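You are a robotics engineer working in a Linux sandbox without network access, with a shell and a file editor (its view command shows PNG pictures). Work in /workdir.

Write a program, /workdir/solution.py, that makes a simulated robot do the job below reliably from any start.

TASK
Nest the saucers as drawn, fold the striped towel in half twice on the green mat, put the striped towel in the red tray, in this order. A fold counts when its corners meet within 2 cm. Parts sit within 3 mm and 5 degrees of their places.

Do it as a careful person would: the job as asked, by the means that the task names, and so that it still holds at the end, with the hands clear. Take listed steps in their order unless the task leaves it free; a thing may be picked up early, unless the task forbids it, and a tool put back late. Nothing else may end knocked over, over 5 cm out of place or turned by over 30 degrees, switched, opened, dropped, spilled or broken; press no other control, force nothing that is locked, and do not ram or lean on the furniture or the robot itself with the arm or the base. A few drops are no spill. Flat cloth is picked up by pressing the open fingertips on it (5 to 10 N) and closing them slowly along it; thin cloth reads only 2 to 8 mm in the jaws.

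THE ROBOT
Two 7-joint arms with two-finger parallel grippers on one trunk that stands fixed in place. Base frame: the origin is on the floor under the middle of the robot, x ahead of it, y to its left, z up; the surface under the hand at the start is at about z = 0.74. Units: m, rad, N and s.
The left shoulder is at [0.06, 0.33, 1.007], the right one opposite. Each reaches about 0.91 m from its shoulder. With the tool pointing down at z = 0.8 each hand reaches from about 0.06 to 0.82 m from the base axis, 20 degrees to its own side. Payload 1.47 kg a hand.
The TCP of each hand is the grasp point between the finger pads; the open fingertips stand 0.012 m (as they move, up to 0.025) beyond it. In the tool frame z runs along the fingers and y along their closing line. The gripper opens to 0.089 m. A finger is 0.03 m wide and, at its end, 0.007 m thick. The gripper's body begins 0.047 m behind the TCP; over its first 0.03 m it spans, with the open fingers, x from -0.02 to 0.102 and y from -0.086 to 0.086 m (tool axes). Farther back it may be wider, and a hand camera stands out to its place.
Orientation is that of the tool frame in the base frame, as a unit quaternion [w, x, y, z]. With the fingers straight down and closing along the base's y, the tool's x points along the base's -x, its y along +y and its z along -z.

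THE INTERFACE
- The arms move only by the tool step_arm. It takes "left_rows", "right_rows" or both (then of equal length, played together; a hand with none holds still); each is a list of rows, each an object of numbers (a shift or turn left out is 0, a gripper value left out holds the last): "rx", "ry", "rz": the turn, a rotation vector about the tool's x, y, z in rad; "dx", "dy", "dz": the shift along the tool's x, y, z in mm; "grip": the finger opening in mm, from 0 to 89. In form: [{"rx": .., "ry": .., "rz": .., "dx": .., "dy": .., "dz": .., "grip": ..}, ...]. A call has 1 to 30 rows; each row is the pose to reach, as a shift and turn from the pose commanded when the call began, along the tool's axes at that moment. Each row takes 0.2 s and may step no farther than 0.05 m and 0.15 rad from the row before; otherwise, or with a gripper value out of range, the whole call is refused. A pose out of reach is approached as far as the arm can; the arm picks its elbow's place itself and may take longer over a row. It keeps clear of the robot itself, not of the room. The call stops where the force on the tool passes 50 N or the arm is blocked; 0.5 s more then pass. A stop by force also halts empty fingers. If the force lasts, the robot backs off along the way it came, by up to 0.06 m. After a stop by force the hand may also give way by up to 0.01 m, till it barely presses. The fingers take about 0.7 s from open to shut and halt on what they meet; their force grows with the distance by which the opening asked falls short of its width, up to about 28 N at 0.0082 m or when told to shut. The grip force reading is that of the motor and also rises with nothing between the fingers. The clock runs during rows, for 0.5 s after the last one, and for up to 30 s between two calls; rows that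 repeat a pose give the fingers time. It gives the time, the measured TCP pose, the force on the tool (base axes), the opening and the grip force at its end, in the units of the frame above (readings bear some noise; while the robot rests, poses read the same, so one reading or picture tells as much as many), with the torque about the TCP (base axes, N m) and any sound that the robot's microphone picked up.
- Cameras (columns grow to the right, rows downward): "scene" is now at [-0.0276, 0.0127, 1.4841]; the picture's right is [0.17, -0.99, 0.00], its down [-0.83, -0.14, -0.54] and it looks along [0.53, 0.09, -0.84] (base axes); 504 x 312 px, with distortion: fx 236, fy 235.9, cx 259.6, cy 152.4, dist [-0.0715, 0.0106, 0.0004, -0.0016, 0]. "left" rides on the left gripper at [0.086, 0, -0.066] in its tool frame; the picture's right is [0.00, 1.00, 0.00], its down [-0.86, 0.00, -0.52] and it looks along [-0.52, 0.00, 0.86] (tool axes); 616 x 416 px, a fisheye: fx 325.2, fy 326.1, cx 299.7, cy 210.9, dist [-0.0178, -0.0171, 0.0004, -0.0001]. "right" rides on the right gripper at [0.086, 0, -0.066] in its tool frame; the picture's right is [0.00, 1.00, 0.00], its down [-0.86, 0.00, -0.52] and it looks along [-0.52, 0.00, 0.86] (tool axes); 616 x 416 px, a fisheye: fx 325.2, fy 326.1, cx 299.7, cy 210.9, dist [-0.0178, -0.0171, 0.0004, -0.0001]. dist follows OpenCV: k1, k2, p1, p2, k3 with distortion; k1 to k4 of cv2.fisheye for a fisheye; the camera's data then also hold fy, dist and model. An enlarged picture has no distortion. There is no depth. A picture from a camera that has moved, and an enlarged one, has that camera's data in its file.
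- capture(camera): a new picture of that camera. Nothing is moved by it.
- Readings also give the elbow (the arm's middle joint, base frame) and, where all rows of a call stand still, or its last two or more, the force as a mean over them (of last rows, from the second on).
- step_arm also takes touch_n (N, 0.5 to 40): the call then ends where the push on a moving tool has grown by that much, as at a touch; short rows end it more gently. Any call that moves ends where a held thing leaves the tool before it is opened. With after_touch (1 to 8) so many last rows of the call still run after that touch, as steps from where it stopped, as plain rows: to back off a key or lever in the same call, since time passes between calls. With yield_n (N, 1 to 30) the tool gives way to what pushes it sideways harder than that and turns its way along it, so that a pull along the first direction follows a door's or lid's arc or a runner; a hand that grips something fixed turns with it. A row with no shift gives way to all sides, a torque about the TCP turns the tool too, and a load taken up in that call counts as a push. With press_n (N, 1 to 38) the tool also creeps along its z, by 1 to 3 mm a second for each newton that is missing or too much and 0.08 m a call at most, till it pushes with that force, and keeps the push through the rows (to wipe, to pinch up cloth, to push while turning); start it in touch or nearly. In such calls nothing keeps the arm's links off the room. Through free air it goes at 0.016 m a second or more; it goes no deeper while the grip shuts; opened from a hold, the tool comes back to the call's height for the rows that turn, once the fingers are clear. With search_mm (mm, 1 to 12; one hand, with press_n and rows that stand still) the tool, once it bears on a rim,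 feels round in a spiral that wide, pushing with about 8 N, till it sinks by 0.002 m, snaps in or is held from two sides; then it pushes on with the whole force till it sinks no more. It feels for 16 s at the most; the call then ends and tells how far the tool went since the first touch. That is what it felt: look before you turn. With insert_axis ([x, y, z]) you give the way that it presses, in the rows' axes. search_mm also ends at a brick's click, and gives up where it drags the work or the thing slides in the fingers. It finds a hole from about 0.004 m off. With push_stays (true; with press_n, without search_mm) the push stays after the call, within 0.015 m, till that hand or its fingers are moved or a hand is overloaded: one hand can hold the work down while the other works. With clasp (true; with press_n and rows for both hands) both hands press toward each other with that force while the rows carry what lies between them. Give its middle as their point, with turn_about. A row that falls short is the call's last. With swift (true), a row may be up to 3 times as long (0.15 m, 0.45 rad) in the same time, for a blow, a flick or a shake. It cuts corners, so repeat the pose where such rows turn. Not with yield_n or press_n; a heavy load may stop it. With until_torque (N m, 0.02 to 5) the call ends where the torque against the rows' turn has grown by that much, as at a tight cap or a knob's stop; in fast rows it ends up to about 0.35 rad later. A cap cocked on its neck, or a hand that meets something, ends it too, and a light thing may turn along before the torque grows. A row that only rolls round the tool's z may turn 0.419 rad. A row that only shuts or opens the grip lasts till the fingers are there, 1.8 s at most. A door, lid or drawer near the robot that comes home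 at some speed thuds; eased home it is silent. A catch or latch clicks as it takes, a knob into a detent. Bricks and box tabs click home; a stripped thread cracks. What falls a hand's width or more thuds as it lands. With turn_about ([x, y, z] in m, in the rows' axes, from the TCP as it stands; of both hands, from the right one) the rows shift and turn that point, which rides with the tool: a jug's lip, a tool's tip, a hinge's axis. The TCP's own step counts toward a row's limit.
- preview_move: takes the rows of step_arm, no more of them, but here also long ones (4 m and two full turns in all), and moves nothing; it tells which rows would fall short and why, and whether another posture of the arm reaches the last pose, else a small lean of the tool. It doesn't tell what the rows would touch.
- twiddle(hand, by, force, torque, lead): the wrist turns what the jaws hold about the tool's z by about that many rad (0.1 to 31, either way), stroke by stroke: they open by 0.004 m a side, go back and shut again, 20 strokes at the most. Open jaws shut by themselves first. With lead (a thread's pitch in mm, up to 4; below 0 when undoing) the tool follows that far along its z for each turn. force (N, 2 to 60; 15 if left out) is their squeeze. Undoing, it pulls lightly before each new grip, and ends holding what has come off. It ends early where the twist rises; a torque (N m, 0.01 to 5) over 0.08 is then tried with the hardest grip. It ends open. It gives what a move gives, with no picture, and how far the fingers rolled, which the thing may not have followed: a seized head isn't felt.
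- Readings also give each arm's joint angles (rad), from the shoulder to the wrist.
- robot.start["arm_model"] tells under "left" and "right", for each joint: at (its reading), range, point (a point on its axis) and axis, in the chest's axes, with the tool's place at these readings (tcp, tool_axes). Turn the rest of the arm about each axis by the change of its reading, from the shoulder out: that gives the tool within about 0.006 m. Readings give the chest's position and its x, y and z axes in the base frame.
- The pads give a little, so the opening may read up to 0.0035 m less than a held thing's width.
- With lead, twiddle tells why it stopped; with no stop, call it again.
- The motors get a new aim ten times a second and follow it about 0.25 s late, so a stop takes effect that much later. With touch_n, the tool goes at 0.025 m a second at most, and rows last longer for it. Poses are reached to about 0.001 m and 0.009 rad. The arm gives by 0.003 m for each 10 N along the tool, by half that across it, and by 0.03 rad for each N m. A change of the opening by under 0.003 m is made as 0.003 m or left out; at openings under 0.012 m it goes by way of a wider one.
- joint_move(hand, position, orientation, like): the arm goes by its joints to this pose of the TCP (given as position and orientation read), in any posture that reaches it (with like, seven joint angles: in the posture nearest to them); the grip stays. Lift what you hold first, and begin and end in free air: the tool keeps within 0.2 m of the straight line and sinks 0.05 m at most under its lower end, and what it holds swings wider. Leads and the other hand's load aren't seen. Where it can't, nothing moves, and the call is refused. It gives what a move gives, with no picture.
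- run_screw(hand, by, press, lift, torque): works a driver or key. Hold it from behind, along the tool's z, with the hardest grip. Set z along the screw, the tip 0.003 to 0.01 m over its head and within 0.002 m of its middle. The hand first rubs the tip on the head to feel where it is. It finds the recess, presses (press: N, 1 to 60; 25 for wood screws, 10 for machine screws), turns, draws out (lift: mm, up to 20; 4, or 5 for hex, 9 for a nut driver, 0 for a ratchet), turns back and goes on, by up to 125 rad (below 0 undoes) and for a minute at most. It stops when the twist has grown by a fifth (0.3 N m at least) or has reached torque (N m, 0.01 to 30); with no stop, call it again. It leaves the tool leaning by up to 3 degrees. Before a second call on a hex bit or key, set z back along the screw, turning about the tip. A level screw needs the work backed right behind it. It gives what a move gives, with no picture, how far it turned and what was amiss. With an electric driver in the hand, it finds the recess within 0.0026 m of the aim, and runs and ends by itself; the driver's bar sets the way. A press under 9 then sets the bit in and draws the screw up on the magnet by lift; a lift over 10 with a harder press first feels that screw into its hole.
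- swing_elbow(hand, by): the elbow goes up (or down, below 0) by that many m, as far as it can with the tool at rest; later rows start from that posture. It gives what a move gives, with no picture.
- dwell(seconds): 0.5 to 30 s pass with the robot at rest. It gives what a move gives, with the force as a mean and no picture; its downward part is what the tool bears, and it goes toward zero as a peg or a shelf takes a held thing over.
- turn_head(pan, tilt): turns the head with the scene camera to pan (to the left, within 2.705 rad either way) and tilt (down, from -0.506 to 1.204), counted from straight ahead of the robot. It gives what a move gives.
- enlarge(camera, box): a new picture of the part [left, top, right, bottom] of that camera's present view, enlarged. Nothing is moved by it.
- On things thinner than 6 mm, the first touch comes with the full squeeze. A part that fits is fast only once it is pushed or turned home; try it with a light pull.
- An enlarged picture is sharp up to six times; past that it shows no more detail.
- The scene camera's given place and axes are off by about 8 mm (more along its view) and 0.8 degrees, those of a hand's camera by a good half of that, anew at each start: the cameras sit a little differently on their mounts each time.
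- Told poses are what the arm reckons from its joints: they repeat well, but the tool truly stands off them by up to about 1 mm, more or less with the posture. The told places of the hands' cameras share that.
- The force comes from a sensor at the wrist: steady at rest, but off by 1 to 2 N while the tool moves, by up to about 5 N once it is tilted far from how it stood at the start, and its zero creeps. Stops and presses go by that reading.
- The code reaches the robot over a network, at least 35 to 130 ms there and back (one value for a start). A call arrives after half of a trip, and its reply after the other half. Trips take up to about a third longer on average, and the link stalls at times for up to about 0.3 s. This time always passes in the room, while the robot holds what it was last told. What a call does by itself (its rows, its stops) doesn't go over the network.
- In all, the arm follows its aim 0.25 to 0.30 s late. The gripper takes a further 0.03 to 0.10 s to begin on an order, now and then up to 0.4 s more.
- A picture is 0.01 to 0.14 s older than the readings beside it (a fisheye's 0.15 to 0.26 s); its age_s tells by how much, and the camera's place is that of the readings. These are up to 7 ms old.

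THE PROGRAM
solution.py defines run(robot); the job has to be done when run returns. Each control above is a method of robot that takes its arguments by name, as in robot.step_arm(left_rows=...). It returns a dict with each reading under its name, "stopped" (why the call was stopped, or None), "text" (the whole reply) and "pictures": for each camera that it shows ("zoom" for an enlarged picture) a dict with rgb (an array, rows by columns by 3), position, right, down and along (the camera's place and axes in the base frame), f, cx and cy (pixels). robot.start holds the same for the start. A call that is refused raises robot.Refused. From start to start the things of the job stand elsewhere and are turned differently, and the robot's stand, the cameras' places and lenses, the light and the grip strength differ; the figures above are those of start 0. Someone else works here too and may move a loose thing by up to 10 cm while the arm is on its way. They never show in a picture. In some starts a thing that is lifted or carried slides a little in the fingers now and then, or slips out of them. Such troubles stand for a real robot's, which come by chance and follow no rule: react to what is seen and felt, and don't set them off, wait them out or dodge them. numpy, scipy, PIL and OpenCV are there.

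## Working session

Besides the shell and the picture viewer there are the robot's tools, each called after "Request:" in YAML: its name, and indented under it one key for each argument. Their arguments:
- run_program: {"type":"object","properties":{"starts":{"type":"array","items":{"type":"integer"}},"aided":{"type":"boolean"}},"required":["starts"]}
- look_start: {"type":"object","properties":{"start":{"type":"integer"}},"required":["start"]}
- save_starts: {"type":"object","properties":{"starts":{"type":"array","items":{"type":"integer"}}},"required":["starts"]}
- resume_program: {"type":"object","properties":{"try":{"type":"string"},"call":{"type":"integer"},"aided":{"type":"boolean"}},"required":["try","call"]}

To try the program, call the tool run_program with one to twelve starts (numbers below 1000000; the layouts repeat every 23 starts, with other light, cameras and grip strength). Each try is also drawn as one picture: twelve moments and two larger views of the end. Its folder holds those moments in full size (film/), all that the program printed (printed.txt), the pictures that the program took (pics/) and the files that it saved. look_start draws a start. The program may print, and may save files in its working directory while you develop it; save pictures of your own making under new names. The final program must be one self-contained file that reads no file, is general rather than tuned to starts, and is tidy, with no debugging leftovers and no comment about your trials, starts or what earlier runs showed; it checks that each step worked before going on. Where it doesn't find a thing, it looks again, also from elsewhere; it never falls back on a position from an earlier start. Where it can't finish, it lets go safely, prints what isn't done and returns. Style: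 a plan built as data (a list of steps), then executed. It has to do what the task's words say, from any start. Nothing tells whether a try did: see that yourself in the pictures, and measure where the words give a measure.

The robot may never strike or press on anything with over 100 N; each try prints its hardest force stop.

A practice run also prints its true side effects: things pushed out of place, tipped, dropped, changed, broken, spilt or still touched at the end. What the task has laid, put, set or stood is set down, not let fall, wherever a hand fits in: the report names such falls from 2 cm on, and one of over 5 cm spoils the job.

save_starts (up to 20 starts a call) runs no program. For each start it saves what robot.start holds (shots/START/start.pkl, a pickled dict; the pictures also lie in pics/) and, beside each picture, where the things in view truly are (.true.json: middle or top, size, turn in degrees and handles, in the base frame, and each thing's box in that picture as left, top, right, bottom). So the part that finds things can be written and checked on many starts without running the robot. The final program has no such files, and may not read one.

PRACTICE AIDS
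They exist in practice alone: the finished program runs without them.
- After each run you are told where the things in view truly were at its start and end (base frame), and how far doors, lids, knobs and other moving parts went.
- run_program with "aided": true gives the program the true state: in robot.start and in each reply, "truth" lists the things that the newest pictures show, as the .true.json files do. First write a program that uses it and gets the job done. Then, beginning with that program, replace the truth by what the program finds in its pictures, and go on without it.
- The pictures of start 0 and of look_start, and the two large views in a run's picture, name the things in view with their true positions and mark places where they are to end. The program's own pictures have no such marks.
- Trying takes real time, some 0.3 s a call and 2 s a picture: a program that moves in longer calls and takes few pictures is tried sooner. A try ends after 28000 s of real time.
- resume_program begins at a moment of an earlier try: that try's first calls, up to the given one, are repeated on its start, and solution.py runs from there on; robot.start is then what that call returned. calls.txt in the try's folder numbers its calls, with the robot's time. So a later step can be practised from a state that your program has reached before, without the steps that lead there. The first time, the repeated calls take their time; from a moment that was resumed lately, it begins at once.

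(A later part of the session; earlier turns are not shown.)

```bash
cd /workdir; cat src/h_nest.py src/f_towel.py; cat dev/y1.py dev/w3b.py dev/r0.py dev/z_log.py
```

```text
# ---------------------------------------------------------------------------------------------- nesting

NESTING_ORDER = ("blue", "green", "yellow", "orange", "red", "lid")
LOOKING_HEIGHT = 0.06
GIVE_AT_TOUCH = 0.0006

# How a thing is held: the gap to come with, to squeeze with and that it then reads; the fingertips' height over its
# rim; and how much nearer to the hand's camera the rim looks, since its near side shows from a slant.
Hold = namedtuple("Hold", "wide tight width tips slant")
BY_THE_WALL = Hold(76, 54, 58, -0.011, 0.0005)
BY_THE_KNOB = Hold(40, 8, 13, 0.007, 0.0025)


def hold_of(name):
    return BY_THE_KNOB if name == "lid" else BY_THE_WALL


def upright(sighting):
    """The sighting, with a tilt that is too small to be told from none left out."""
    return sighting._replace(axis=Z) if sighting.axis[2] > np.cos(0.045) else sighting


def loose_things(job):
    """Where the scene camera shows the stand, if it is still bare, and the things that are not yet nested."""
    job.arms.park()
    centre = at(job.mat.point(-0.02, -0.30), BOARD + SAUCER.rim)
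    view = job.eyes.enlarge(centre, 0.28, 0.30)
    places = {}
    for name in ("stand",) * (not job.nested) + NESTING_ORDER[len(job.nested):]:
        taken = [found[0] for found in places.values() if found]
        places[name] = [place for place in candidates(view, name, at(centre, BOARD + shape_of(name).rim), 0.32)
                        if job.mat.local(place)[0] > -0.24 and not hidden_by_stack(job, view, place)
                        and all(apart(place, other) > 0.03 for other in taken)]
    return places


def search_places(job, name):
    """Places from which the hand's camera covers the board and the table around it."""
    return [at(job.mat.point(ahead, left), BOARD + shape_of(name).rim)
            for ahead, left in ((0.1, -0.33), (0.1, -0.48), (-0.1, -0.48), (-0.1, -0.33), (-0.1, -0.18), (0.1, -0.18))]


def hidden_by_stack(job, view, place):
    if not job.nested:
        return False
    ray = (view.position - place) / (view.position - place)[2]
    return min(apart(place + ray * (height - place[2]), job.stack.centre)
               for height in np.linspace(BOARD + 0.02, job.stack.centre[2], 5)) < 0.03


def free_yaw(place, hold, neighbours, stack):
    """The yaw at which the fingers keep clear of the neighbours, and the gripper's body of the stack."""
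    def room(point, yaw, low, high):
        local = (point - place) @ tool_axes(yaw, (0.0, 0.0))[:, :2]
        local[1] = abs(local[1])
        return np.linalg.norm(local - np.clip(local, low, high))

    def merit(yaw):
        gaps = [room(point, yaw, (-0.015, 0.0), (0.015, hold.wide / 2000 + 0.012)) - 0.03 for point in neighbours]
        if stack is not None:
            gaps.append(0.5 * (room(stack, yaw, (-0.02, 0.0), (0.102, 0.086)) - 0.025))
        return min(gaps + [0.015]) - 0.002 * abs(yaw - liked)

    outward = heading(place - SHOULDERS["right"])
    if apart(place, SHOULDERS["right"]) < SHORTEST_REACH + 0.08:
        liked, yaws = outward - PI, outward - PI + np.arange(-0.7, 0.71, 0.1)
    else:
        liked, yaws = -PI / 2, np.arange(-5.0, outward - 0.6, 0.1)
    return max(yaws, key=merit)


def travel(job, goal, **options):
    """Take the right hand to a pose by a way that passes over the stack."""
    arms = job.arms
    now, height = arms.pose("right"), job.stack.centre[2] + 0.035 if job.stack else 0.0
    height = max(height, TABLE + 0.055)
    way = [np.r_[at(point, max(point[2], height)), point[3:]] for point in (now, goal)]
    return arms.follow({"right": way + [goal]}, 0.035, **options)


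def look_for(job, name, guesses, choose_yaw, **spreads):
    """Find a thing with the hand's camera, and end looking at it from straight over it."""
    for guess in guesses:
        for _ in range(4):
            travel(job, pose(guess + Z * LOOKING_HEIGHT, choose_yaw(guess)), grip=hold_of(name).wide)
            seen = find_round(job.hand_view(), name, guess, 0.15, **spreads)
            if seen is None:
                break
            if apart(seen.centre, guess) < 0.012:
                return upright(seen)
            guess = seen.centre
    raise Trouble(f"the {name} part is not in sight")


def grasp_of(job, name, seen):
    """The pose that grips a thing with the jaws square to its axis, and how far the arm's reach pitches the fingers."""
    hold, yaw = hold_of(name), job.arms.pose("right")[3]
    square = tool_axes(yaw, lean_of(-seen.axis))
    for pitch in sorted(np.arange(-30, 31) * 0.02, key=abs):
        tips = seen.centre + seen.axis * (hold.tips + max(0.0, 0.015 * abs(pitch) - 0.004))
        grasp = pose(tips, yaw, lean_of(square @ [np.sin(pitch), 0.0, np.cos(pitch)]), hold.width)
        if np.array_equal(within_reach("right", grasp), grasp):
            return grasp, abs(pitch)
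    raise Trouble(f"the {name} part is out of reach")


def pick_up(job, name, seen):
    """Grip a thing and lift it. Returns its rim and axis in the tool's axes."""
    arms, hold = job.arms, hold_of(name)
    grasp = grasp_of(job, name, seen)[0]
    arms.move({"right": shifted(grasp, seen.axis * 0.03)}, 0.02)
    blocked = arms.move({"right": grasp}, 0.01, touch_n=5)
    again = fit_round(job.hand_view(), shape_of(name), seen.centre, seen.axis)
    if blocked or again.support < 0.35 or apart(again.centre, seen.centre) > 0.007:
        raise Trouble(f"the {name} part is not between the fingers")
    arms.grip(["right"], hold.tight)
    check_held(job, name)
    held = (seen.centre - arms.pose("right")[:3]) @ arms.axes("right"), seen.axis @ arms.axes("right")
    arms.move({"right": shifted(arms.pose("right"), Z * 0.035)}, 0.015)
    check_held(job, name)
    return held


def bring_out(job, name, seen, neighbours):
    """Set a thing that cannot be gripped squarely where it lies on a free spot of the mat."""
    arms = job.arms
    spots = [job.mat.point(ahead, left) for ahead in (-0.14, -0.07, 0.0) for left in (-0.19, -0.12)]
    spot = max(spots, key=lambda point: min([apart(point, other) for other in neighbours] + [0.09])
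               + min(apart(point, SHOULDERS["right"]), 0.3) - 0.01 * apart(point, seen.centre))
    spot = at(spot, TABLE + shape_of(name).rim)
    down = holding(spot, Z, arms.pose("right")[3], pick_up(job, name, seen))
    arms.follow({"right": [shifted(down, Z * 0.045), shifted(down, Z * 0.015)]}, 0.025)
    arms.move({"right": shifted(down, -Z * 0.008)}, 0.004, touch_n=3)
    release(job, name)
    return spot


def check_held(job, name):
    if not hold_of(name).tight + 1.2 < job.arms.gap("right") < hold_of(name).width + 4:
        raise Trouble(f"the {name} part is not in the fingers")


def release(job, name):
    """Open a hair first: a light thing may jump as the squeeze ends, and the fingers then still cage it."""
    for gap in (hold_of(name).width + 1, hold_of(name).wide):
        job.arms.grip(["right"], gap)


def see_held(job, name, view):
    """The held thing's rim and axis, in the tool's axes and from the fingertips."""
    check_held(job, name)
    hold, axes, tips = hold_of(name), job.arms.axes("right"), job.arms.pose("right")[:3]
    centre = tips + axes[:, 2] * (hold.tips + finger_length(hold.width) - FINGER)
    seen = max((fit_round(view, shape_of(name), centre + axes[:, 0] * shift, -axes[:, 2])
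                for shift in (0.0, -0.006, 0.006)), key=lambda sighting: round(sighting.support, 1))
    if seen.support < 0.4:
        raise Trouble(f"the {name} part does not show in the fingers")
    return (seen.centre - tips) @ axes - X * hold.slant, upright(seen).axis @ axes


def see_stack(job, view, half):
    """Find the top of the stack again; it may have been moved."""
    name = job.nested[-1] if job.nested else "stand"
    seen = find_round(view, name, job.stack.centre, half, axis=job.stack.axis, height_spread=0.002, tilt_spread=0.03)
    return seen and upright(seen)


def holding(centre, axis, yaw, held):
    """The hand's pose that brings a held thing's rim to this centre and axis."""
    lean = np.zeros(2)
    for _ in range(4):
        lean += (tool_axes(yaw, lean) @ held[1] - axis)[:2]
    return pose(centre - tool_axes(yaw, lean) @ held[0], yaw, lean)


def home_of(job, name):
    """Where the rim of a thing is when it sits on top of the stack."""
    below = shape_of(job.nested[-1] if job.nested else "stand")
    rise = below.seat - below.rim + shape_of(name).rim - (0.0015 if name == "lid" else 0.0)
    return job.stack.centre + job.stack.axis * rise


def sits_home(job, name, seen):
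    offset = seen.centre - home_of(job, name)
    return np.hypot(*offset[:2]) < 0.005 and abs(offset[2]) < 0.003 and seen.axis @ job.stack.axis > np.cos(0.065)


def seat(job, name, neighbours):
    """Lower the held thing's foot into the hollow on top of the stack."""
    arms = job.arms
    for _ in range(5):
        yaw = free_yaw(job.stack.centre, hold_of(name), neighbours, None)
        travel(job, pose(job.stack.centre + along(yaw) * 0.055 + Z * (0.05 + hold_of(name).tips), yaw))
        view = job.hand_view()
        held, stack = see_held(job, name, view), see_stack(job, view, 0.15)
        if stack is None:
            raise Trouble("the stack is not in sight")
        moved = apart(stack.centre, job.stack.centre)
        if moved > 0.003 or not job.nested:
            job.stack = stack
        if moved > 0.012:
            continue
        askew = stack.centre - job.stack.centre
        plumbing = np.clip(askew, -0.0006, 0.0006) * [1, 1, 0]
        give = level(stack.centre - SHOULDERS["right"]) * GIVE_AT_TOUCH
        home = holding(home_of(job, name) + askew - plumbing - give, job.stack.axis, yaw, held)
        arms.follow({"right": [shifted(home, Z * 0.025), shifted(home, Z * 0.012)]}, 0.015)
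        arms.move({"right": shifted(home, Z * 0.009)})
        check_held(job, name)
        touched = arms.move({"right": shifted(home, -Z * 0.005)}, 0.002, touch_n=3)
        if touched and arms.pose("right")[2] - home[2] < 0.0022:
            return
        if touched:
            arms.press(["right"], 4)
            if arms.pose("right")[2] - home[2] < 0.002:
                arms.move({"right": shifted(arms.pose("right"), Z * 0.002)})
                return
        arms.rise(["right"], home[2] + 0.025, 0.01)
    raise Trouble(f"the {name} part does not go into its place")


def nest(job, name):
    """Put one saucer, or the lid, on the stack."""
    arms, hold = job.arms, hold_of(name)
    places = loose_things(job)
    neighbours = [found[0] for other, found in places.items() if found and other not in (name, "stand")]
    if not job.nested and name not in job.handled:
        job.stack = look_for(job, "stand", places["stand"] + search_places(job, "stand"), lambda place: -PI / 2,
                             tilt_spread=0.03)

    def choose_yaw(place):
        return free_yaw(place, hold, neighbours, job.stack.centre if apart(place, job.stack.centre) > 0.03 else None)

    guesses = [home_of(job, name)] * (name in job.handled) + places[name] + search_places(job, name)
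    seen = look_for(job, name, guesses, choose_yaw, height_spread=0.006)
    if not sits_home(job, name, seen):
        if grasp_of(job, name, seen)[1] > 0.07 or (name == "lid" and seen.axis[2] < np.cos(0.06)):
            seen = look_for(job, name, [bring_out(job, name, seen, neighbours)], choose_yaw)
        pick_up(job, name, seen)
        job.handled.add(name)
        seat(job, name, neighbours)
        release(job, name)
        arms.rise(["right"], home_of(job, name)[2] + LOOKING_HEIGHT, 0.02)
        seen = find_round(job.hand_view(), name, home_of(job, name), 0.05, axis=job.stack.axis)
        if seen is None or not sits_home(job, name, seen):
            raise Trouble(f"the {name} part does not sit in its place")
    job.stack = job.stack._replace(centre=home_of(job, name))
    job.nested.append(name)


# ---------------------------------------------------------------------------------------------- the towel in a picture

CELL = 0.0015


class Towel(namedtuple("Towel", "far_left near_left near_right far_right area")):
    """The outline of the towel as it lies. Its stripes run from its right edge to its left."""

    @property
    def centre(self):
        return np.mean(self[:4], axis=0)

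    @property
    def ahead(self):
        return level(self.far_left + self.far_right - self.near_left - self.near_right)

    @property
    def left(self):
        return level(self.far_left + self.near_left - self.far_right - self.near_right)

    def misfit(self, depth, width):
        """By how much the worst of its edges differs from those of a rectangle of this size."""
        edges = [apart(self[i], self[(i + 1) % 4]) for i in range(4)]
        return np.abs(np.array(edges) - [depth, width, depth, width]).max()


def is_stripe(rgb):
    over_red, over_blue = tints(rgb)
    return (over_blue < -0.25) & (over_red - over_blue > 0.38)


def closed(mask, size):
    disc = cv2.getStructuringElement(cv2.MORPH_ELLIPSE, (size, size))
    return cv2.morphologyEx(mask.astype(np.uint8), cv2.MORPH_CLOSE, disc) > 0


def towel_ground(mat):
    """The part of the table where the towel can lie."""
    return grid(at(mat.point(0.06, 0.16), TABLE + 0.003), 0.32, 0.39, CELL)


def towel_patch(view, mat, points):
    """Which of the points the towel covers, and which its stripes."""
    rgb = cv2.GaussianBlur(view.colours(points), (5, 5), 0.8)
    stripes = tidy(is_stripe(rgb), 3) > 0
    striped = largest_patch(closed(stripes, 41))
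    between = tidy(striped & ~stripes, 9) > 0
    if between.sum() < 200:
        return None, None
    colours = np.stack(tints(rgb), -1)
    inset = mat.inset(points)
    white = np.median(colours[between], axis=0)
    wood = np.median(colours[(inset < -0.01) & (inset > -0.04) & (mat.local(points)[..., 0] > 0.2)], axis=0)
    pale = np.linalg.norm(colours - white, axis=-1) < 0.55 * np.linalg.norm(wood - white)
    brightness = np.median(rgb[between][:, 0])
    near_stripes = cv2.distanceTransform((~striped).astype(np.uint8), cv2.DIST_L2, 3) * CELL < 0.075
    cloth = np.where(inset > 0.003, ~is_mat(rgb) & ~is_red(rgb), pale & (rgb[..., 0] > 0.3 * brightness))
    patch = largest_patch(tidy(closed((cloth | stripes) & near_stripes, 5), 5))
    return patch, stripes & patch


def stripe_direction(stripes):
    """The direction of the stripes: toward the left or, once the towel has been turned for the tray, ahead."""
    smooth = cv2.GaussianBlur(stripes.astype(np.float32), (0, 0), 2.5)
    by_x, by_y = np.gradient(smooth)
    direction = leftward(along(0.5 * np.arctan2(2 * np.sum(by_x * by_y), np.sum(by_x ** 2 - by_y ** 2))))
    return direction if direction @ (X + Y) > 0 else -direction


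def find_towel(view, mat):
    """The towel's outline; None if it is not seen."""
    points = towel_ground(mat)
    patch, stripes = towel_patch(view, mat, points)
    if patch is None:
        return None
    left = stripe_direction(stripes)
    covered = at(np.zeros(2), TABLE) + points[patch] * [1, 1, 0]
    corners = []
    for ahead_sign, left_sign in ((1, 1), (-1, 1), (-1, -1), (1, -1)):
        outward = level(left * left_sign - leftward(left) * ahead_sign)
        corners.append(covered[np.argsort(covered @ outward)[-6:]].mean(0) + outward * 0.003)
    return Towel(*corners, patch.sum() * CELL ** 2)


def has_moved(shows, before, after, points):
    """Whether a colour shows where it did not before. Arms in the view only hide things, so they do not count."""
    old, new = (shows(cv2.GaussianBlur(view.colours(points), (5, 5), 0.8)) for view in (before, after))
    strange = tidy(new & ~cv2.dilate(old.astype(np.uint8), np.ones((5, 5), np.uint8)).astype(bool), 3)
    return strange.sum() > 0.025 * old.sum()


def D(k,v): return DEV.get(k,v)
def st(a,hs=HANDS): return ' '.join('%.1f'%a.gap(h) for h in hs)
def cq(job,fresh=True):
    if fresh: job.eyes.robot.capture(camera='scene')
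    return np.array(T['striped towel']['own_corners']) if 'striped towel' in T else None
def mx(c): return '%.0f'%(1000*np.linalg.norm(c[:,None]-c[None],axis=2).max())
def m2(v): return mm(v[:2])
def _tw2(r,job,**k): STRIP.append(job.towel_view.rgb) if D('v',0) else None
def _f1(r,job):
    c=cq(job,False)
    if c is not None: print('P f1',LAST['n'],'N',m2(c[2]-c[1]),'F',m2(c[3]-c[0]),'at',m2(c[1]))
def _ne(r,job,t):
    c=cq(job); a=job.arms
    if c is None: return
    tp=a.pose('right')[:3]; v=find_towel(job.table_view(),job.mat)
    print('P held',st(a),'depth',mm((tp-c[1:3])@a.axes('right')[:,2]),'w',mm((tp-c[1:3])[:,1]),'F',m2(c[3]-c[0]),'viserr',m2(v.far_right-(c[0]+c[3])/2) if v else None)
def four(tag,c,R=np.eye(3)):
    c=c@R.T; m=(c[0]+c[3])/2; print('P',tag,LAST['n'],'max',mx(c),'mid',m2((c[1]+c[2])/2-m),'N',m2(c[2]-c[1]),'F',m2(c[3]-c[0]),'dz',mm(c[:,2]-TABLE))
def _f2(r,job):
    c=cq(job,False)
    if c is not None: four('f2',c)
def _st(r,job):
    job.eyes.aim_head(job.mat.point(0.1,0.2)); c=cq(job,False)
    if c is not None: four('tray %.1f'%LAST.get('g',0),c,np.array([[0,-1,0],[1,0,0],[0,0,1]]))
for _n,_f in (('fold_across',_f1),('take_near_edge',_ne),('fold_ahead',_f2),('stow',_st)): wrap(_n,_f)
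wrap('lift_cloth',lambda r,a,h:LAST.update(g=a.gap('left')))
def _lu(r,job):
    c=cq(job,False)
    if c is not None: print('P lined',LAST['n'],'max',mx(c),m2(r[1].local(r[0].centre)),'rot %.0f'%np.degrees(heading(r[0].left)),'tray',m2(r[1].centre-T['red tray']['centre']) if 'red tray' in T else '')
wrap('line_up',_lu)
PLAN[-3:]=[s._replace(action=globals()[s.action.__name__]) for s in PLAN[-3:]]
def main(job):
    globals().update({k:v for k,v in DEV.items() if k.isupper()})
    try:
        for f in (fold_across,fold_ahead,stow)[D('a',0):D('b',4)]: f(job)
    except Trouble as t: print('P',t)
_dp=dev_plan
def dev_plan():
    globals().update({k:v for k,v in DEV.items() if k.isupper()})
    _dp(); PLAN[-3:]=PLAN[-3:][:D('b',3)]
def let_go(job):
    a=job.arms
    try:
        a.grip(HANDS,25); a.rise(HANDS,TABLE+0.15); a.park()
    except Exception: pass
def resumed(robot):
    spy=Spy(robot); job=Job(spy); LAST['job']=job
    job.mat=Rectangle(np.array(DEV['mat']),DEV['ang'],MAT_SIZE); job.eyes.mounts={k:np.array(v) for k,v in DEV['mounts'].items()}
    _fake(job); job.arms.settle(); job.eyes.look('scene'); return job
def corners(job,tag=None):
    job.eyes.robot.capture(camera='scene'); c=np.array(T['striped towel']['own_corners'])
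    if tag: print('W',tag,'FR-FL',mm(c[3]-c[0]),'NR-NL',mm(c[2]-c[1]),'FL',mm(c[0]-job.mat.centre),'NL',mm(c[1]-job.mat.centre))
    return c
def run(robot):
    try: main(resumed(robot))
    except Exception: print('CRASH',[l.strip() for l in traceback.format_exc().splitlines() if "solution.py" in l][-3:],traceback.format_exc().splitlines()[-1])
    if STRIP: cv2.imwrite('strip.png',np.vstack([cv2.resize(i.astype(np.uint8),(300,225),interpolation=cv2.INTER_AREA) for i in STRIP])[...,::-1])
def four(job,tag):
    job.eyes.robot.capture(camera='scene'); t=T['striped towel']; c=np.array(t['own_corners'])
    print('W',tag,'FL',mm((c[0]-job.mat.centre)[:2]),'FR',mm(c[3]-c[0]),'NR',mm(c[2]-c[0]),'NL',mm(c[1]-c[0]),'max %.0f'%(1000*np.linalg.norm(c[:,None]-c[None],axis=2).max()),'top %.0f'%((t['top_z']-TABLE)*1000)); return c
def shot(job,centre,hx=0.13,hy=0.17):
    STRIP.append(job.eyes.enlarge(at(centre,TABLE),hx,hy).rgb)
def st(a,hs=HANDS): return ' '.join('%.1f/%.0f'%(a.gap(h),a.readings[h+'_finger_force']) for h in hs)
def blind(job):
    global stripes_have_moved
    stripes_have_moved=lambda *a:False; job.table_view=lambda:None
def zoom(job,h='right'):
    job.arms.settle(); p=job.eyes.robot.enlarge(camera=h,box=[170,170,430,365])['pictures']['zoom']; STRIP.append(np.asarray(p['rgb']))
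def pairs(job,tag,turn=0.0):
    job.eyes.robot.capture(camera='scene'); t=T['striped towel']; c0=np.array(t['own_corners']); c=c0@Rotation.from_euler('z',turn).as_matrix(); d=np.linalg.norm(c[:,None]-c[None],axis=2).max()*1000
    print('W',tag,'F',mm(c[3]-c[0]),'N',mm(c[2]-c[1]),'NR-FR',mm(c[2]-c[3]),'max %.0f'%d if d<100 else '','top %.0f'%((t['top_z']-TABLE)*1000)); return c0
def D(k,v): return DEV.get(k,v)

# ======== development only
import builtins, json, traceback, time as _time
np.set_printoptions(precision=1,suppress=True,linewidth=220)
_LOG=open('log.txt','w'); _TR=open('truth.jsonl','w')
def print(*a): builtins.print(*a,file=_LOG,flush=True)
T={}; LAST={}; STRIP=[]
class Spy:
    def __init__(s,r):
        s.r=r; s.start=r.start; s.Refused=r.Refused; s.n=0; s.see(r.start)
    def see(s,r):
        for t in r.get('truth',[]): T[t['name']]=t
        if 'time' in r: LAST['time']=r['time']
    def __getattr__(s,name):
        f=getattr(s.r,name)
        def g(**k):
            s.n+=1; r=f(**k); s.see(r); LAST['n']=s.n
            if r.get('truth') and name in('capture','enlarge'): builtins.print(json.dumps({'n':s.n,'truth':r['truth']}),file=_TR,flush=True)
            if name in('step_arm','joint_move'):
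                std=('time','left_','right_','chest','head pan','left joints allow','right joints allow','stops so far','stopped in')
                for h in HANDS:
                    if h+'_rows' in k or k.get('hand')==h: print(f"  {s.n} t{r['time']:.1f}",h,r[h+'_position'],'F',r[h+'_ft_force'],'op',r[h+'_opening'],r[h+'_finger_force'],'j',[r[h+'_joint angles'][q] for q in (2,6)],(r['stopped'] or '')[:60])
                for l in r['text'].split('\n'):
                    if not l.startswith(std): print('    #',s.n,l[:200])
            return r
        return g
def tname(n): return {'lid':'saucer lid','stand':'saucer stand'}.get(n,n+' mixing saucer')
def mm(v): return str(np.round(np.array(v)*1000).astype(int).tolist()).replace(' ','')
def wrap(name,after):
    f=globals()[name]
    def g(*a,**k):
        r=f(*a,**k)
        try: after(r,*a,**k)
        except Exception: print('logfail',traceback.format_exc())
        return r
    globals()[name]=g
def _fr(r,view,name,*a,**k):
    t=T.get(tname(name))
    if r is None: print('R',LAST['n'],name,'NONE'); return
    s=f"R {LAST['n']} {name} sup {r.support:.2f} tilt {np.degrees(np.arccos(r.axis[2])):.1f}"
    if t: s+=f"/{t['tilt']} err {(r.centre-r.axis*(shape_of(name).rim-t['size'][2]/2)-t['centre'])*1000}"
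    print(s)
wrap('find_round',_fr)
_seat=seat
def seat(job,name,nb):
    a=job.arms; mv=a.move; pr=a.press; H=[]
    global holding; h0=holding
    def holding(*x): H.append(h0(*x)); return H[-1]
    def move(g,*x,**k):
        r=mv(g,*x,**k)
        if 'touch_n' in k: print('R touch',bool(r),(a.pose('right')-H[-1])[:3]*1000)
        return r
    def press(*x): pr(*x); print('R pressed',(a.pose('right')-H[-1])[:3]*1000)
    a.move=move; a.press=press
    try: return _seat(job,name,nb)
    finally: a.move=mv; a.press=pr; holding=h0
def dev_released(job,name):
    s=fit_round(job.hand_view(),shape_of(name),home_of(job,name)); t=T.get(tname(name)); st=T.get('saucer stand')
    print('R released',name,'sup %.2f'%s.support,'A-home(tool)',(s.centre-home_of(job,name))@job.arms.axes('right')*1000,np.degrees(s.axis[:2]),mm(np.array(t['centre'])-st['centre']) if t else '',mm(st['centre'][:2]) if st else '')
def dev_lifted(job):
    a=job.arms; job.eyes.robot.capture(camera='scene'); t=T.get('striped towel'); s='W lifted '+' '.join('%.1f/%.0f'%(a.gap(h),a.readings[h+'_finger_force']) for h in HANDS)
    if t: m=(a.pose('left')+a.pose('right'))[:3]/2; s+=' '+''.join(mm((np.array(q)-m)[:2]) for q in t['own_corners'])
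    print(s)
wrap('see_held',lambda r,job,name,v:print('R',LAST['n'],'held',r[0]*1000,np.degrees(r[1][:2])))
def _tw(r,job,**k):
    t=T.get('striped towel'); o=folding_place(job.mat); s=f"W {LAST['n']} at {mm((r.centre-o)[:2])} rot {np.degrees(heading(r.left))-90:.0f} edges "+mm([apart(r[i],r[(i+1)%4]) for i in range(4)])
    if t:
        c=np.array(t['own_corners']); d=np.linalg.norm(c[:,None]-c[None],axis=2)*1000
        if d[0,3]>100: s+=' true '+mm([d[i,(i+1)%4]/1000 for i in range(4)])
        elif d[0,1]>100: s+=' F'+mm((c[3]-c[0])[:2])+' N'+mm((c[2]-c[1])[:2])
        else: s+=' FR'+mm(c[3]-c[0])+' NR'+mm(c[2]-c[0])+' NL'+mm(c[1]-c[0])+' max %.0f'%d.max()
    key=np.array(r[:4])
    if 'key' not in LAST or np.abs(key-LAST['key']).max()>0.004: print(s); STRIP.append(job.towel_view.rgb)
    LAST['key']=key
wrap('see_towel',_tw)
def _cal(r,views,mat):
    t=T.get('green mat'); print('C mat',mm(r[0].centre[:2]),(r[0].centre-t['top'])[:2]*1000 if t else '',{k:np.r_[v[:3]*1000,np.degrees(v[3:])] for k,v in r[1].items()})
wrap('calibrate',_cal)
def snap(job,centre=None,h=0.17):
    v=job.eyes.enlarge(job.mat.point(0,0) if centre is None else centre,h,h*1.25); STRIP.append(v.rgb)
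_run=run
def _fake(job): job.stack=Sighting(at(job.mat.point(0.13,-0.307),0.834),Z,1)
def dev_plan():
    if DEV.get('only')=='towel': PLAN[1:7]=[Step('fake',_fake,(),1)]
    if DEV.get('only')=='nest': PLAN[7:]=[]
def run(robot):
    spy=Spy(robot)
    dev_plan()
    for i,st in enumerate(PLAN):
        def act(job,*a,_f=st.action,_t=st.title):
            LAST['job']=job; print('STEP',spy.n,_t,'t=%.0f'%LAST['time']); return _f(job,*a)
        PLAN[i]=st._replace(action=act)
    try: _run(spy)
    except Exception: print('CRASH',[l.strip() for l in traceback.format_exc().splitlines() if "solution.py" in l][-3:],traceback.format_exc().splitlines()[-1])
    job=LAST['job']
    try:
        if DEV.get('only')!='towel':
            snap(job,job.mat.point(0.1,-0.3)); st=T.get('saucer stand')
            if st: print('STACK',mm((np.array(st['centre'])-job.mat.point(0.13,-0.3075))[:2]),[mm(np.array(T[tname(n)]['centre'])-st['centre'])+str(T[tname(n)]['tilt']) for n in NESTING_ORDER])
        snap(job,job.mat.point(0.2,0.375)); t=T.get('striped towel') if DEV.get('only')!='nest' else None
        if t:
            c=np.array(t['own_corners']); R=np.array([[0,-1,0],[1,0,0],[0,0,1]]); print('END max',round(1000*np.linalg.norm(c[:,None]-c[None],axis=2).max()),'FR'+mm(R@(c[3]-c[0])),'NR'+mm(R@(c[2]-c[0])),'NL'+mm(R@(c[1]-c[0])),'outline',''.join(mm(np.array(q)-job.mat.point(0.2,0.375)) for q in t['corners']))
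        if DEV.get('leaflet'): job.eyes.aim_head(job.mat.point(0.45,0.2)); STRIP.append(job.eyes.enlarge(at(job.mat.point(0.42,0.14),0.87),0.14,0.22).rgb)
        ims=[cv2.resize((255*(i/255.)**0.7).astype(np.uint8),(200,150),interpolation=cv2.INTER_AREA) for i in STRIP]
        cv2.imwrite('strip.png',np.vstack(ims)[...,::-1])
    except Exception: print('endfail',traceback.format_exc())
```

```bash
cd /workdir; cat src/c_view.py src/d_mat.py; cat dev/y4.py dev/y5.py; cat mk.py gs.py
```

```text
# ---------------------------------------------------------------------------------------------- cameras

class View:
    """A picture with its camera's geometry, corrected by the error of the camera's mount."""

    def __init__(self, camera, picture, body, mount=np.zeros(6)):
        self.camera, self.picture, self.body = camera, picture, body
        self.rgb = np.asarray(picture["rgb"], np.float32)
        self.told_axes = np.array([picture["right"], picture["down"], picture["along"]]).T
        self.remount(mount)

    def remount(self, mount):
        """mount: the camera's shift and turn, in the axes of its body."""
        self.position = np.array(self.picture["position"]) + self.body @ mount[:3]
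        self.axes = Rotation.from_rotvec(self.body @ mount[3:]).as_matrix() @ self.told_axes
        return self

    def project(self, points):
        local = (np.asarray(points, float) - self.position) @ self.axes
        depth = np.maximum(local[..., 2], 1e-6)
        a, b = local[..., 0] / depth, local[..., 1] / depth
        k = self.picture.get("dist")
        if k is not None and self.picture.get("model") == "fisheye":
            radius = np.hypot(a, b) + 1e-12
            t = np.arctan(radius)
            scale = t * (1 + k[0] * t ** 2 + k[1] * t ** 4 + k[2] * t ** 6 + k[3] * t ** 8) / radius
            a, b = a * scale, b * scale
        elif k is not None:
            r2 = np.minimum(a * a + b * b, 2.5)
            scale = 1 + k[0] * r2 + k[1] * r2 ** 2 + k[4] * r2 ** 3
            a, b = (a * scale + 2 * k[2] * a * b + k[3] * (r2 + 2 * a * a),
                    b * scale + k[2] * (r2 + 2 * b * b) + 2 * k[3] * a * b)
        focal = self.picture["f"]
        return np.stack([focal * a + self.picture["cx"], self.picture.get("fy", focal) * b + self.picture["cy"]], -1)

    def colours(self, points):
        """The colours at a two-dimensional array of points; black outside the picture."""
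        pixels = np.clip(self.project(points), -10, 5000).astype(np.float32)
        return cv2.remap(self.rgb, pixels[..., 0], pixels[..., 1], cv2.INTER_LINEAR)


class Eyes:
    """The cameras, with what has been learnt about their mounts."""

    def __init__(self, robot):
        self.robot = robot
        self.mounts = {camera: np.zeros(6) for camera in ("scene",) + HANDS}
        self.head = None

    def look(self, camera):
        picture = self.robot.capture(camera=camera)["pictures"][camera]
        body = np.array([picture["right"], picture["down"], picture["along"]]).T
        view = View(camera, picture, body, self.mounts[camera])
        if camera == "scene":
            self.head = view
        return view

    def aim_head(self, point):
        self.robot.turn_head(pan=float(np.clip(heading(point), -1.0, 1.0)),
                             tilt=float(np.clip(np.arctan2(0.74, np.hypot(point[0], point[1]) + 0.03), 0.5, 1.15)))
        return self.look("scene")

    def enlarge(self, centre, half_x, half_y):
        """The scene camera's enlarged picture of a rectangle of the table."""
        corners = [centre + X * i * half_x + Y * j * half_y for i in (-1, 1) for j in (-1, 1)]
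        pixels = self.head.remount(self.mounts["scene"]).project(corners)
        size = np.array(self.head.rgb.shape[1::-1])
        box = np.r_[np.clip(pixels.min(0), 0, size - 40), np.clip(pixels.max(0), 40, size)]
        picture = self.robot.enlarge(camera="scene", box=[int(side) for side in box])["pictures"]["zoom"]
        return View("scene", picture, self.head.body, self.mounts["scene"])


# ---------------------------------------------------------------------------------------------- mat and tray

class Rectangle(namedtuple("Rectangle", "centre angle size")):
    """A level rectangle whose first side runs about along x."""

    @property
    def axes(self):
        return np.array([along(self.angle), along(self.angle + PI / 2)])

    def local(self, points):
        return (np.asarray(points) - self.centre) @ self.axes.T

    def point(self, ahead, left):
        return self.centre + np.array([ahead, left]) @ self.axes

    def inset(self, points):
        """How far inside the rectangle the points lie."""
        return (self.size / 2 - np.abs(self.local(points))).min(-1)

    def sides(self):
        """Each side's outward normal, its distance from the centre and its half length."""
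        return [(self.axes[i] * sign, self.size[i] / 2, self.size[1 - i] / 2) for i in (0, 1) for sign in (1, -1)]


def grid(centre, half_x, half_y, cell):
    """Points that cover a level rectangle, rows along x and columns along y."""
    xs, ys = np.arange(-half_x, half_x, cell), np.arange(-half_y, half_y, cell)
    return centre + xs[:, None, None] * X + ys[None, :, None] * Y


def tints(rgb):
    """How much greener than red, and than blue, colours are, whatever their brightness."""
    logs = np.log(np.maximum(rgb, 0) + 8.0)
    return logs[..., 1] - logs[..., 0], logs[..., 1] - logs[..., 2]


def is_mat(rgb):
    over_red, over_blue = tints(rgb)
    return (over_red > 0.27) & (over_blue > -0.12)


def is_red(rgb):
    over_red, over_blue = tints(rgb)
    return (over_red < -0.55) & (over_blue < 0.6)


def tidy(mask, size):
    """The mask without specks and threads under this size."""
    return cv2.morphologyEx(mask.astype(np.uint8), cv2.MORPH_OPEN, np.ones((size, size), np.uint8))


def largest_patch(mask):
    count, labels, stats, _ = cv2.connectedComponentsWithStats(mask.astype(np.uint8), connectivity=4)
    return labels == 1 + np.argmax(stats[1:, cv2.CC_STAT_AREA]) if count > 1 else np.zeros(mask.shape, bool)


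def bounding_rectangle(points):
    (_, _), (_, _), degrees = cv2.minAreaRect(points[:, :2].astype(np.float32))
    frame = Rectangle(at(np.zeros(2), points[0, 2]), (np.radians(degrees) + PI / 4) % (PI / 2) - PI / 4, None)
    low, high = np.percentile(frame.local(points), [0.2, 99.8], axis=0)
    return Rectangle(frame.point(*(low + high) / 2), frame.angle, high - low)


def rough_mat(view):
    """The mat, placed by its right edge since the towel may hide its left one; None if it is not in view."""
    points = grid(np.array([0.55, 0.0, TABLE]), 0.5, 0.8, 0.004)
    patch = largest_patch(tidy(is_mat(cv2.blur(view.colours(points), (3, 3))), 5))
    if patch.sum() * 0.004 ** 2 < 0.3 * MAT_SIZE.prod():
        return None
    seen = bounding_rectangle(points[patch])
    return Rectangle(seen.point(0.0, (MAT_SIZE[1] - seen.size[1]) / 2), seen.angle, MAT_SIZE)


def mat_edges(view, mat, search):
    """Where the mat meets the bare table: the number of the side, and the ray in the camera's axes."""
    offsets = np.arange(-search - 0.006, search + 0.006, 0.0005)
    found = []
    for number, (normal, distance, half) in enumerate(mat.sides()):
        bases = mat.centre + normal * distance + np.arange(0.012 - half, half - 0.01, 0.008)[:, None] * leftward(normal)
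        lines = bases[:, None] + offsets[:, None] * normal
        rgb = np.mean([view.colours(lines + leftward(normal) * shift) for shift in (-0.002, 0.0, 0.002)], axis=0)
        over_red, over_blue = tints(rgb)
        green, wood = is_mat(rgb), (over_red < 0.0) & (over_red > -0.45) & (over_blue > 0.07)
        for line, red, inside, outside in zip(lines, rgb[..., 0], green, wood):
            ends = np.flatnonzero(inside[:-20] & inside[3:-17] & outside[17:-3] & outside[20:])
            if len(ends) == 0:
                continue
            first = ends[len(ends) // 2] if ends[-1] - ends[0] < 20 else ends[0]
            profile = red[first:first + 21]
            dark, light = profile[:4].mean(), profile[-4:].mean()
            if light > 1.6 * dark:
                edge = line[first] + normal * 0.0005 * (np.sum(np.clip((light - profile) / (light - dark), 0, 1)) - 0.5)
                found.append((number, *unit((edge - view.position) @ view.axes)))
    return np.array(found).reshape(-1, 4)


def calibrate(views, mat):
    """Find the mat and the errors of the cameras' mounts together, so that all views agree on the mat's edges."""
    cameras = sorted({view.camera for view in views})
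    spreads = np.concatenate([np.repeat([0.008, 0.014] if camera == "scene" else [0.004, 0.008], 3)
                              for camera in cameras])

    def unpack(values):
        mounts = dict(zip(cameras, values[5:].reshape(-1, 6)))
        for view in views:
            view.remount(mounts[view.camera])
        return Rectangle(at(values, TABLE), values[2], values[3:5]), mounts

    def misses(values):
        sides = unpack(values)[0].sides()
        normals, distances = np.array([side[0] for side in sides]), np.array([side[1] for side in sides])
        parts = []
        for view, found in zip(views, edges):
            rays, numbers = found[:, 1:] @ view.axes.T, found[:, 0].astype(int)
            points = view.position + rays * ((TABLE - view.position[2]) / rays[:, 2:])
            parts.append(((points - at(values, TABLE)) * normals[numbers]).sum(1) - distances[numbers])
        return np.concatenate(parts)

    def residuals(values, tolerance):
        miss = misses(values) / tolerance
        return np.r_[0.5 * np.sign(miss) * np.sqrt(np.log1p(miss ** 2)),
                     values[5:] / spreads, (values[3:5] - MAT_SIZE) / 0.001]

    values = np.r_[mat.centre[:2], mat.angle, MAT_SIZE, np.zeros(len(spreads))]
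    for search, tolerances in ((0.045, (0.02, 0.005)), (0.012, (0.002,)), (0.004, (0.0007,))):
        edges = [mat_edges(view, unpack(values)[0], search) for view in views]
        for tolerance in tolerances:
            values = least_squares(residuals, values, args=(tolerance,), x_scale=0.005, max_nfev=25).x
    miss = np.abs(misses(values))
    if min(len(found) for found in edges) < 15 or np.median(miss) > 0.0015:
        raise Trouble("the cameras do not agree on the mat")
    return unpack(values)


def find_tray(view):
    """The tray's rim, placed by its far and left sides since the walls show at the others; None if it is not in view."""
    points = grid(np.array([0.65, 0.3, TRAY_RIM]), 0.45, 0.5, 0.003)
    patch = largest_patch(tidy(is_red(cv2.blur(view.colours(points), (3, 3))), 3))
    if patch.sum() < 1000:
        return None
    seen = bounding_rectangle(points[patch])
    if np.abs(seen.size - TRAY_SIZE).max() > 0.04:
        return None
    return Rectangle(seen.point(*(seen.size - TRAY_SIZE) / 2), seen.angle, TRAY_SIZE)


def rz(a): return Rotation.from_euler('z',a).as_matrix()
def stow(job):
    a=job.arms; t=see_towel(job,left=Y); tray=see_tray(job); four('start',cq(job)); go=tray.axes[1]
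    side=level(t.near_left-t.near_right); mid=t.centre
    press_on_towel(job,{'left':pose(mid+Z*0.006,facing('left',side))},D('G',89),D('F',5)); z=a.pose('left')[2]; y0=a.pose('left')[3]
    def pr(tag,pic=0):
        four(tag+' '+st(a,['left']),cq(job),rz(y0-a.pose('left')[3]))
        if pic: STRIP.append(job.eyes.enlarge(a.pose('left')[:3],0.17,0.2).rgb)
    yaw=facing('left',tray.axes[0]); W=tray.point(0.0,-0.205); W[0]=min(W[0],D('xm',0.74))
    a.move({'left':pose(at(mid,z),yaw)},0.02,press_n=D('F',5)); pr('turned',1)
    a.move({'left':pose(at(W,a.pose('left')[2]),yaw)},0.02,press_n=D('F',5)); pr('slid',1)
    a.rise(['left'],TABLE+0.05); a.park(left=X); job.towel_view=job.table_view(); pr('free'); STRIP.append(job.towel_view.rgb)
    d=D('d',0.03); spine=at(W,TABLE)+go*0.075
    bite(job,{'left':(spine-go*d,yaw)},-go,d*1000+16,9,D('cant',0.007),0.18); lift_cloth(a,['left']); pr('lifted',1); H=D('H',0.06)
    def P(p,f,h,lean=0.2): return pose(at(p,TABLE+h),facing('left',-leftward(f)),-f*lean)
    carry_cloth(a,{'left':[P(spine-go*0.03,go,H),P(tray.point(0,-0.06),go,H)]},0.02); pr('over',1)
    carry_cloth(a,{'left':[P(tray.point(0,-0.02),go,0.045),P(tray.point(0,0.06),go,0.04),P(tray.point(0,0.06),go,0.014,0.6)]},0.02); pr('in',1)
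    for b in (0.052,0.042): carry_cloth(a,{'left':[P(tray.point(0.0,0.06-b),go,0.014,0.6)]},0.01); pr('back')
    a.grip(["left"],22); a.draw_back(["left"],0.08); a.park(); job.eyes.aim_head(job.mat.point(0.1,0.2)); four('tray',cq(job,False),rz(PI/2)); STRIP.append(job.eyes.enlarge(tray.centre,0.15,0.15).rgb)
def rz(a): return Rotation.from_euler('z',a).as_matrix()
def main(job):
    a=job.arms; t=see_towel(job,left=Y); four('start',cq(job)); c0=t.centre
    def pr(tag): four(tag,cq(job),rz(y0-a.pose('left')[3]))
    for off,side,G,F,moves in D('seq',()):
        yaw=facing('left',side); p=c0+X*off[0]+Y*off[1]
        a.move({'left':pose(p+Z*0.06,yaw,gap=G)},grip=G); a.move({'left':pose(p+Z*0.012,yaw,gap=G)},0.02); a.press(['left'],F); y0=a.pose('left')[3]; pr('press %s F%s'%(off,F))
        for dx,dy,dr,stride in moves:
            a.move({'left':pose(at(p+X*dx+Y*dy,a.pose('left')[2]),yaw+dr)},stride,press_n=F); pr(' move %s'%((dx,dy,dr,stride),))
        a.rise(['left'],TABLE+0.06); pr(' up')
import sys,re,numpy as np
l=[x for x in open('runs/%s/log.txt'%sys.argv[1]) if x.startswith('C mat')][-1]
c=[int(v) for v in re.search(r'\[(-?\d+),(-?\d+)\]',l).groups()]
m={k:[float(v) for v in b.split(',')] for k,b in re.findall(r"'(\w+)': array\(\[([^\]]*)\]",l)}
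m={k:[round(x/1000,5) for x in v[:3]]+[round(float(np.radians(x)),5) for x in v[3:]] for k,v in m.items()}; m.setdefault('left',[0.0]*6)
print('mat=[%.4f,%.4f,0.74],ang=0.0,mounts=%s'%(c[0]/1000,c[1]/1000,m))
import sys,glob,cv2,numpy as np
# gs.py N cols : strips of the last N runs, tiled in a grid
t=[]
for d in sorted(glob.glob('runs/*'))[-int(sys.argv[1]):]:
    i=cv2.imread(d+'/strip.png'); h=i.shape[1]*3//4; t+=[i[k:k+h] for k in range(0,i.shape[0],h)]
c=int(sys.argv[2]); t+=[t[0]*0]*(-len(t)%c)
cv2.imwrite('v_a.png',np.vstack([np.hstack(t[i:i+c]) for i in range(0,len(t),c)]))
```

```bash
cd /workdir; ls runs | tail -12; sed -n '88,90p' runs/174_start8/calls.txt | cut -c1-200; for s in 6 8 18 21 13 12; do grep -E "^P" runs/174_start$s/log.txt | cut -c1-150; echo; done
```

```text
169_start11
170_start11
171_start22
172_start22
173_start9
174_start12
174_start13
174_start18
174_start21
174_start6
174_start8
175_start11
88 167.2 s step_arm
89 168.3 s joint_move
90 168.4 s enlarge
P f1 77 N [-2,-7] F [0,0] at [324,-119]
P held 2.4 2.4 depth [15,25] w [46,49] F [-4,-1] viserr [2,-2]
P f2 109 max 17 mid [4,-1] N [16,1] F [-4,-1] dz [1,6,1,2]
P lined 134 max 26 [-9,-230] rot -1 tray [1,-1]
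P tray 2.8 154 max 27 mid [-11,-4] N [25,2] F [-6,-1] dz [5,10,7,6]

P f1 58 N [-5,-3] F [-3,-1] at [336,-123]
P held 2.3 2.3 depth [18,27] w [45,47] F [-7,-2] viserr [3,-1]
P f2 90 max 19 mid [6,2] N [18,3] F [-6,-2] dz [1,5,1,3]
P lined 115 max 27 [-7,-226] rot 1 tray [0,1]
P tray 3.2 135 max 27 mid [-8,-2] N [26,5] F [-11,-5] dz [5,10,6,7]

P f1 57 N [3,-8] F [0,2] at [382,-95]
P held 2.3 2.3 depth [22,26] w [49,50] F [-1,2] viserr [4,-2]
P f2 89 max 14 mid [6,-3] N [13,2] F [1,6] dz [1,6,2,2]
P lined 114 max 19 [-31,-228] rot 1 tray [1,-3]
P tray 10.7 134 max 21 mid [-9,-1] N [20,6] F [2,6] dz [5,9,8,6]

P f1 57 N [-1,-12] F [-2,-7] at [400,-114]
P held 2.4 2.4 depth [13,23] w [46,50] F [-6,-8] viserr [0,-5]
P f2 88 max 18 mid [5,-4] N [17,2] F [-6,-7] dz [1,6,1,2]
P lined 102 max 24 [-22,-227] rot 4 tray [-2,-1]
P tray 3.2 122 max 24 mid [-8,-3] N [21,-2] F [-9,-7] dz [5,10,7,6]

P f1 74 N [-2,-5] F [-3,-12] at [336,-120]
P held 2.3 2.3 depth [17,28] w [47,50] F [-6,-13] viserr [0,-7]
P f2 106 max 24 mid [-4,-7] N [19,4] F [-7,-13] dz [1,4,2,1]
P lined 120 max 24 [4,-226] rot 2 tray [-2,-1]
P tray 10.4 140 max 29 mid [-11,-8] N [22,6] F [-2,-15] dz [5,8,7,5]

P f1 54 N [-4,-5] F [-2,0] at [324,-120]
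P held 2.3 2.3 depth [18,27] w [45,47] F [-5,-2] viserr [4,-2]
P f2 86 max 17 mid [7,2] N [16,2] F [-4,-1] dz [1,6,1,3]
P lined 99 max 20 [4,-225] rot 3 tray [-1,-1]
P tray 3.2 119 max 16 mid [-3,3] N [15,-2] F [-9,-1] dz [5,10,7,7]
```

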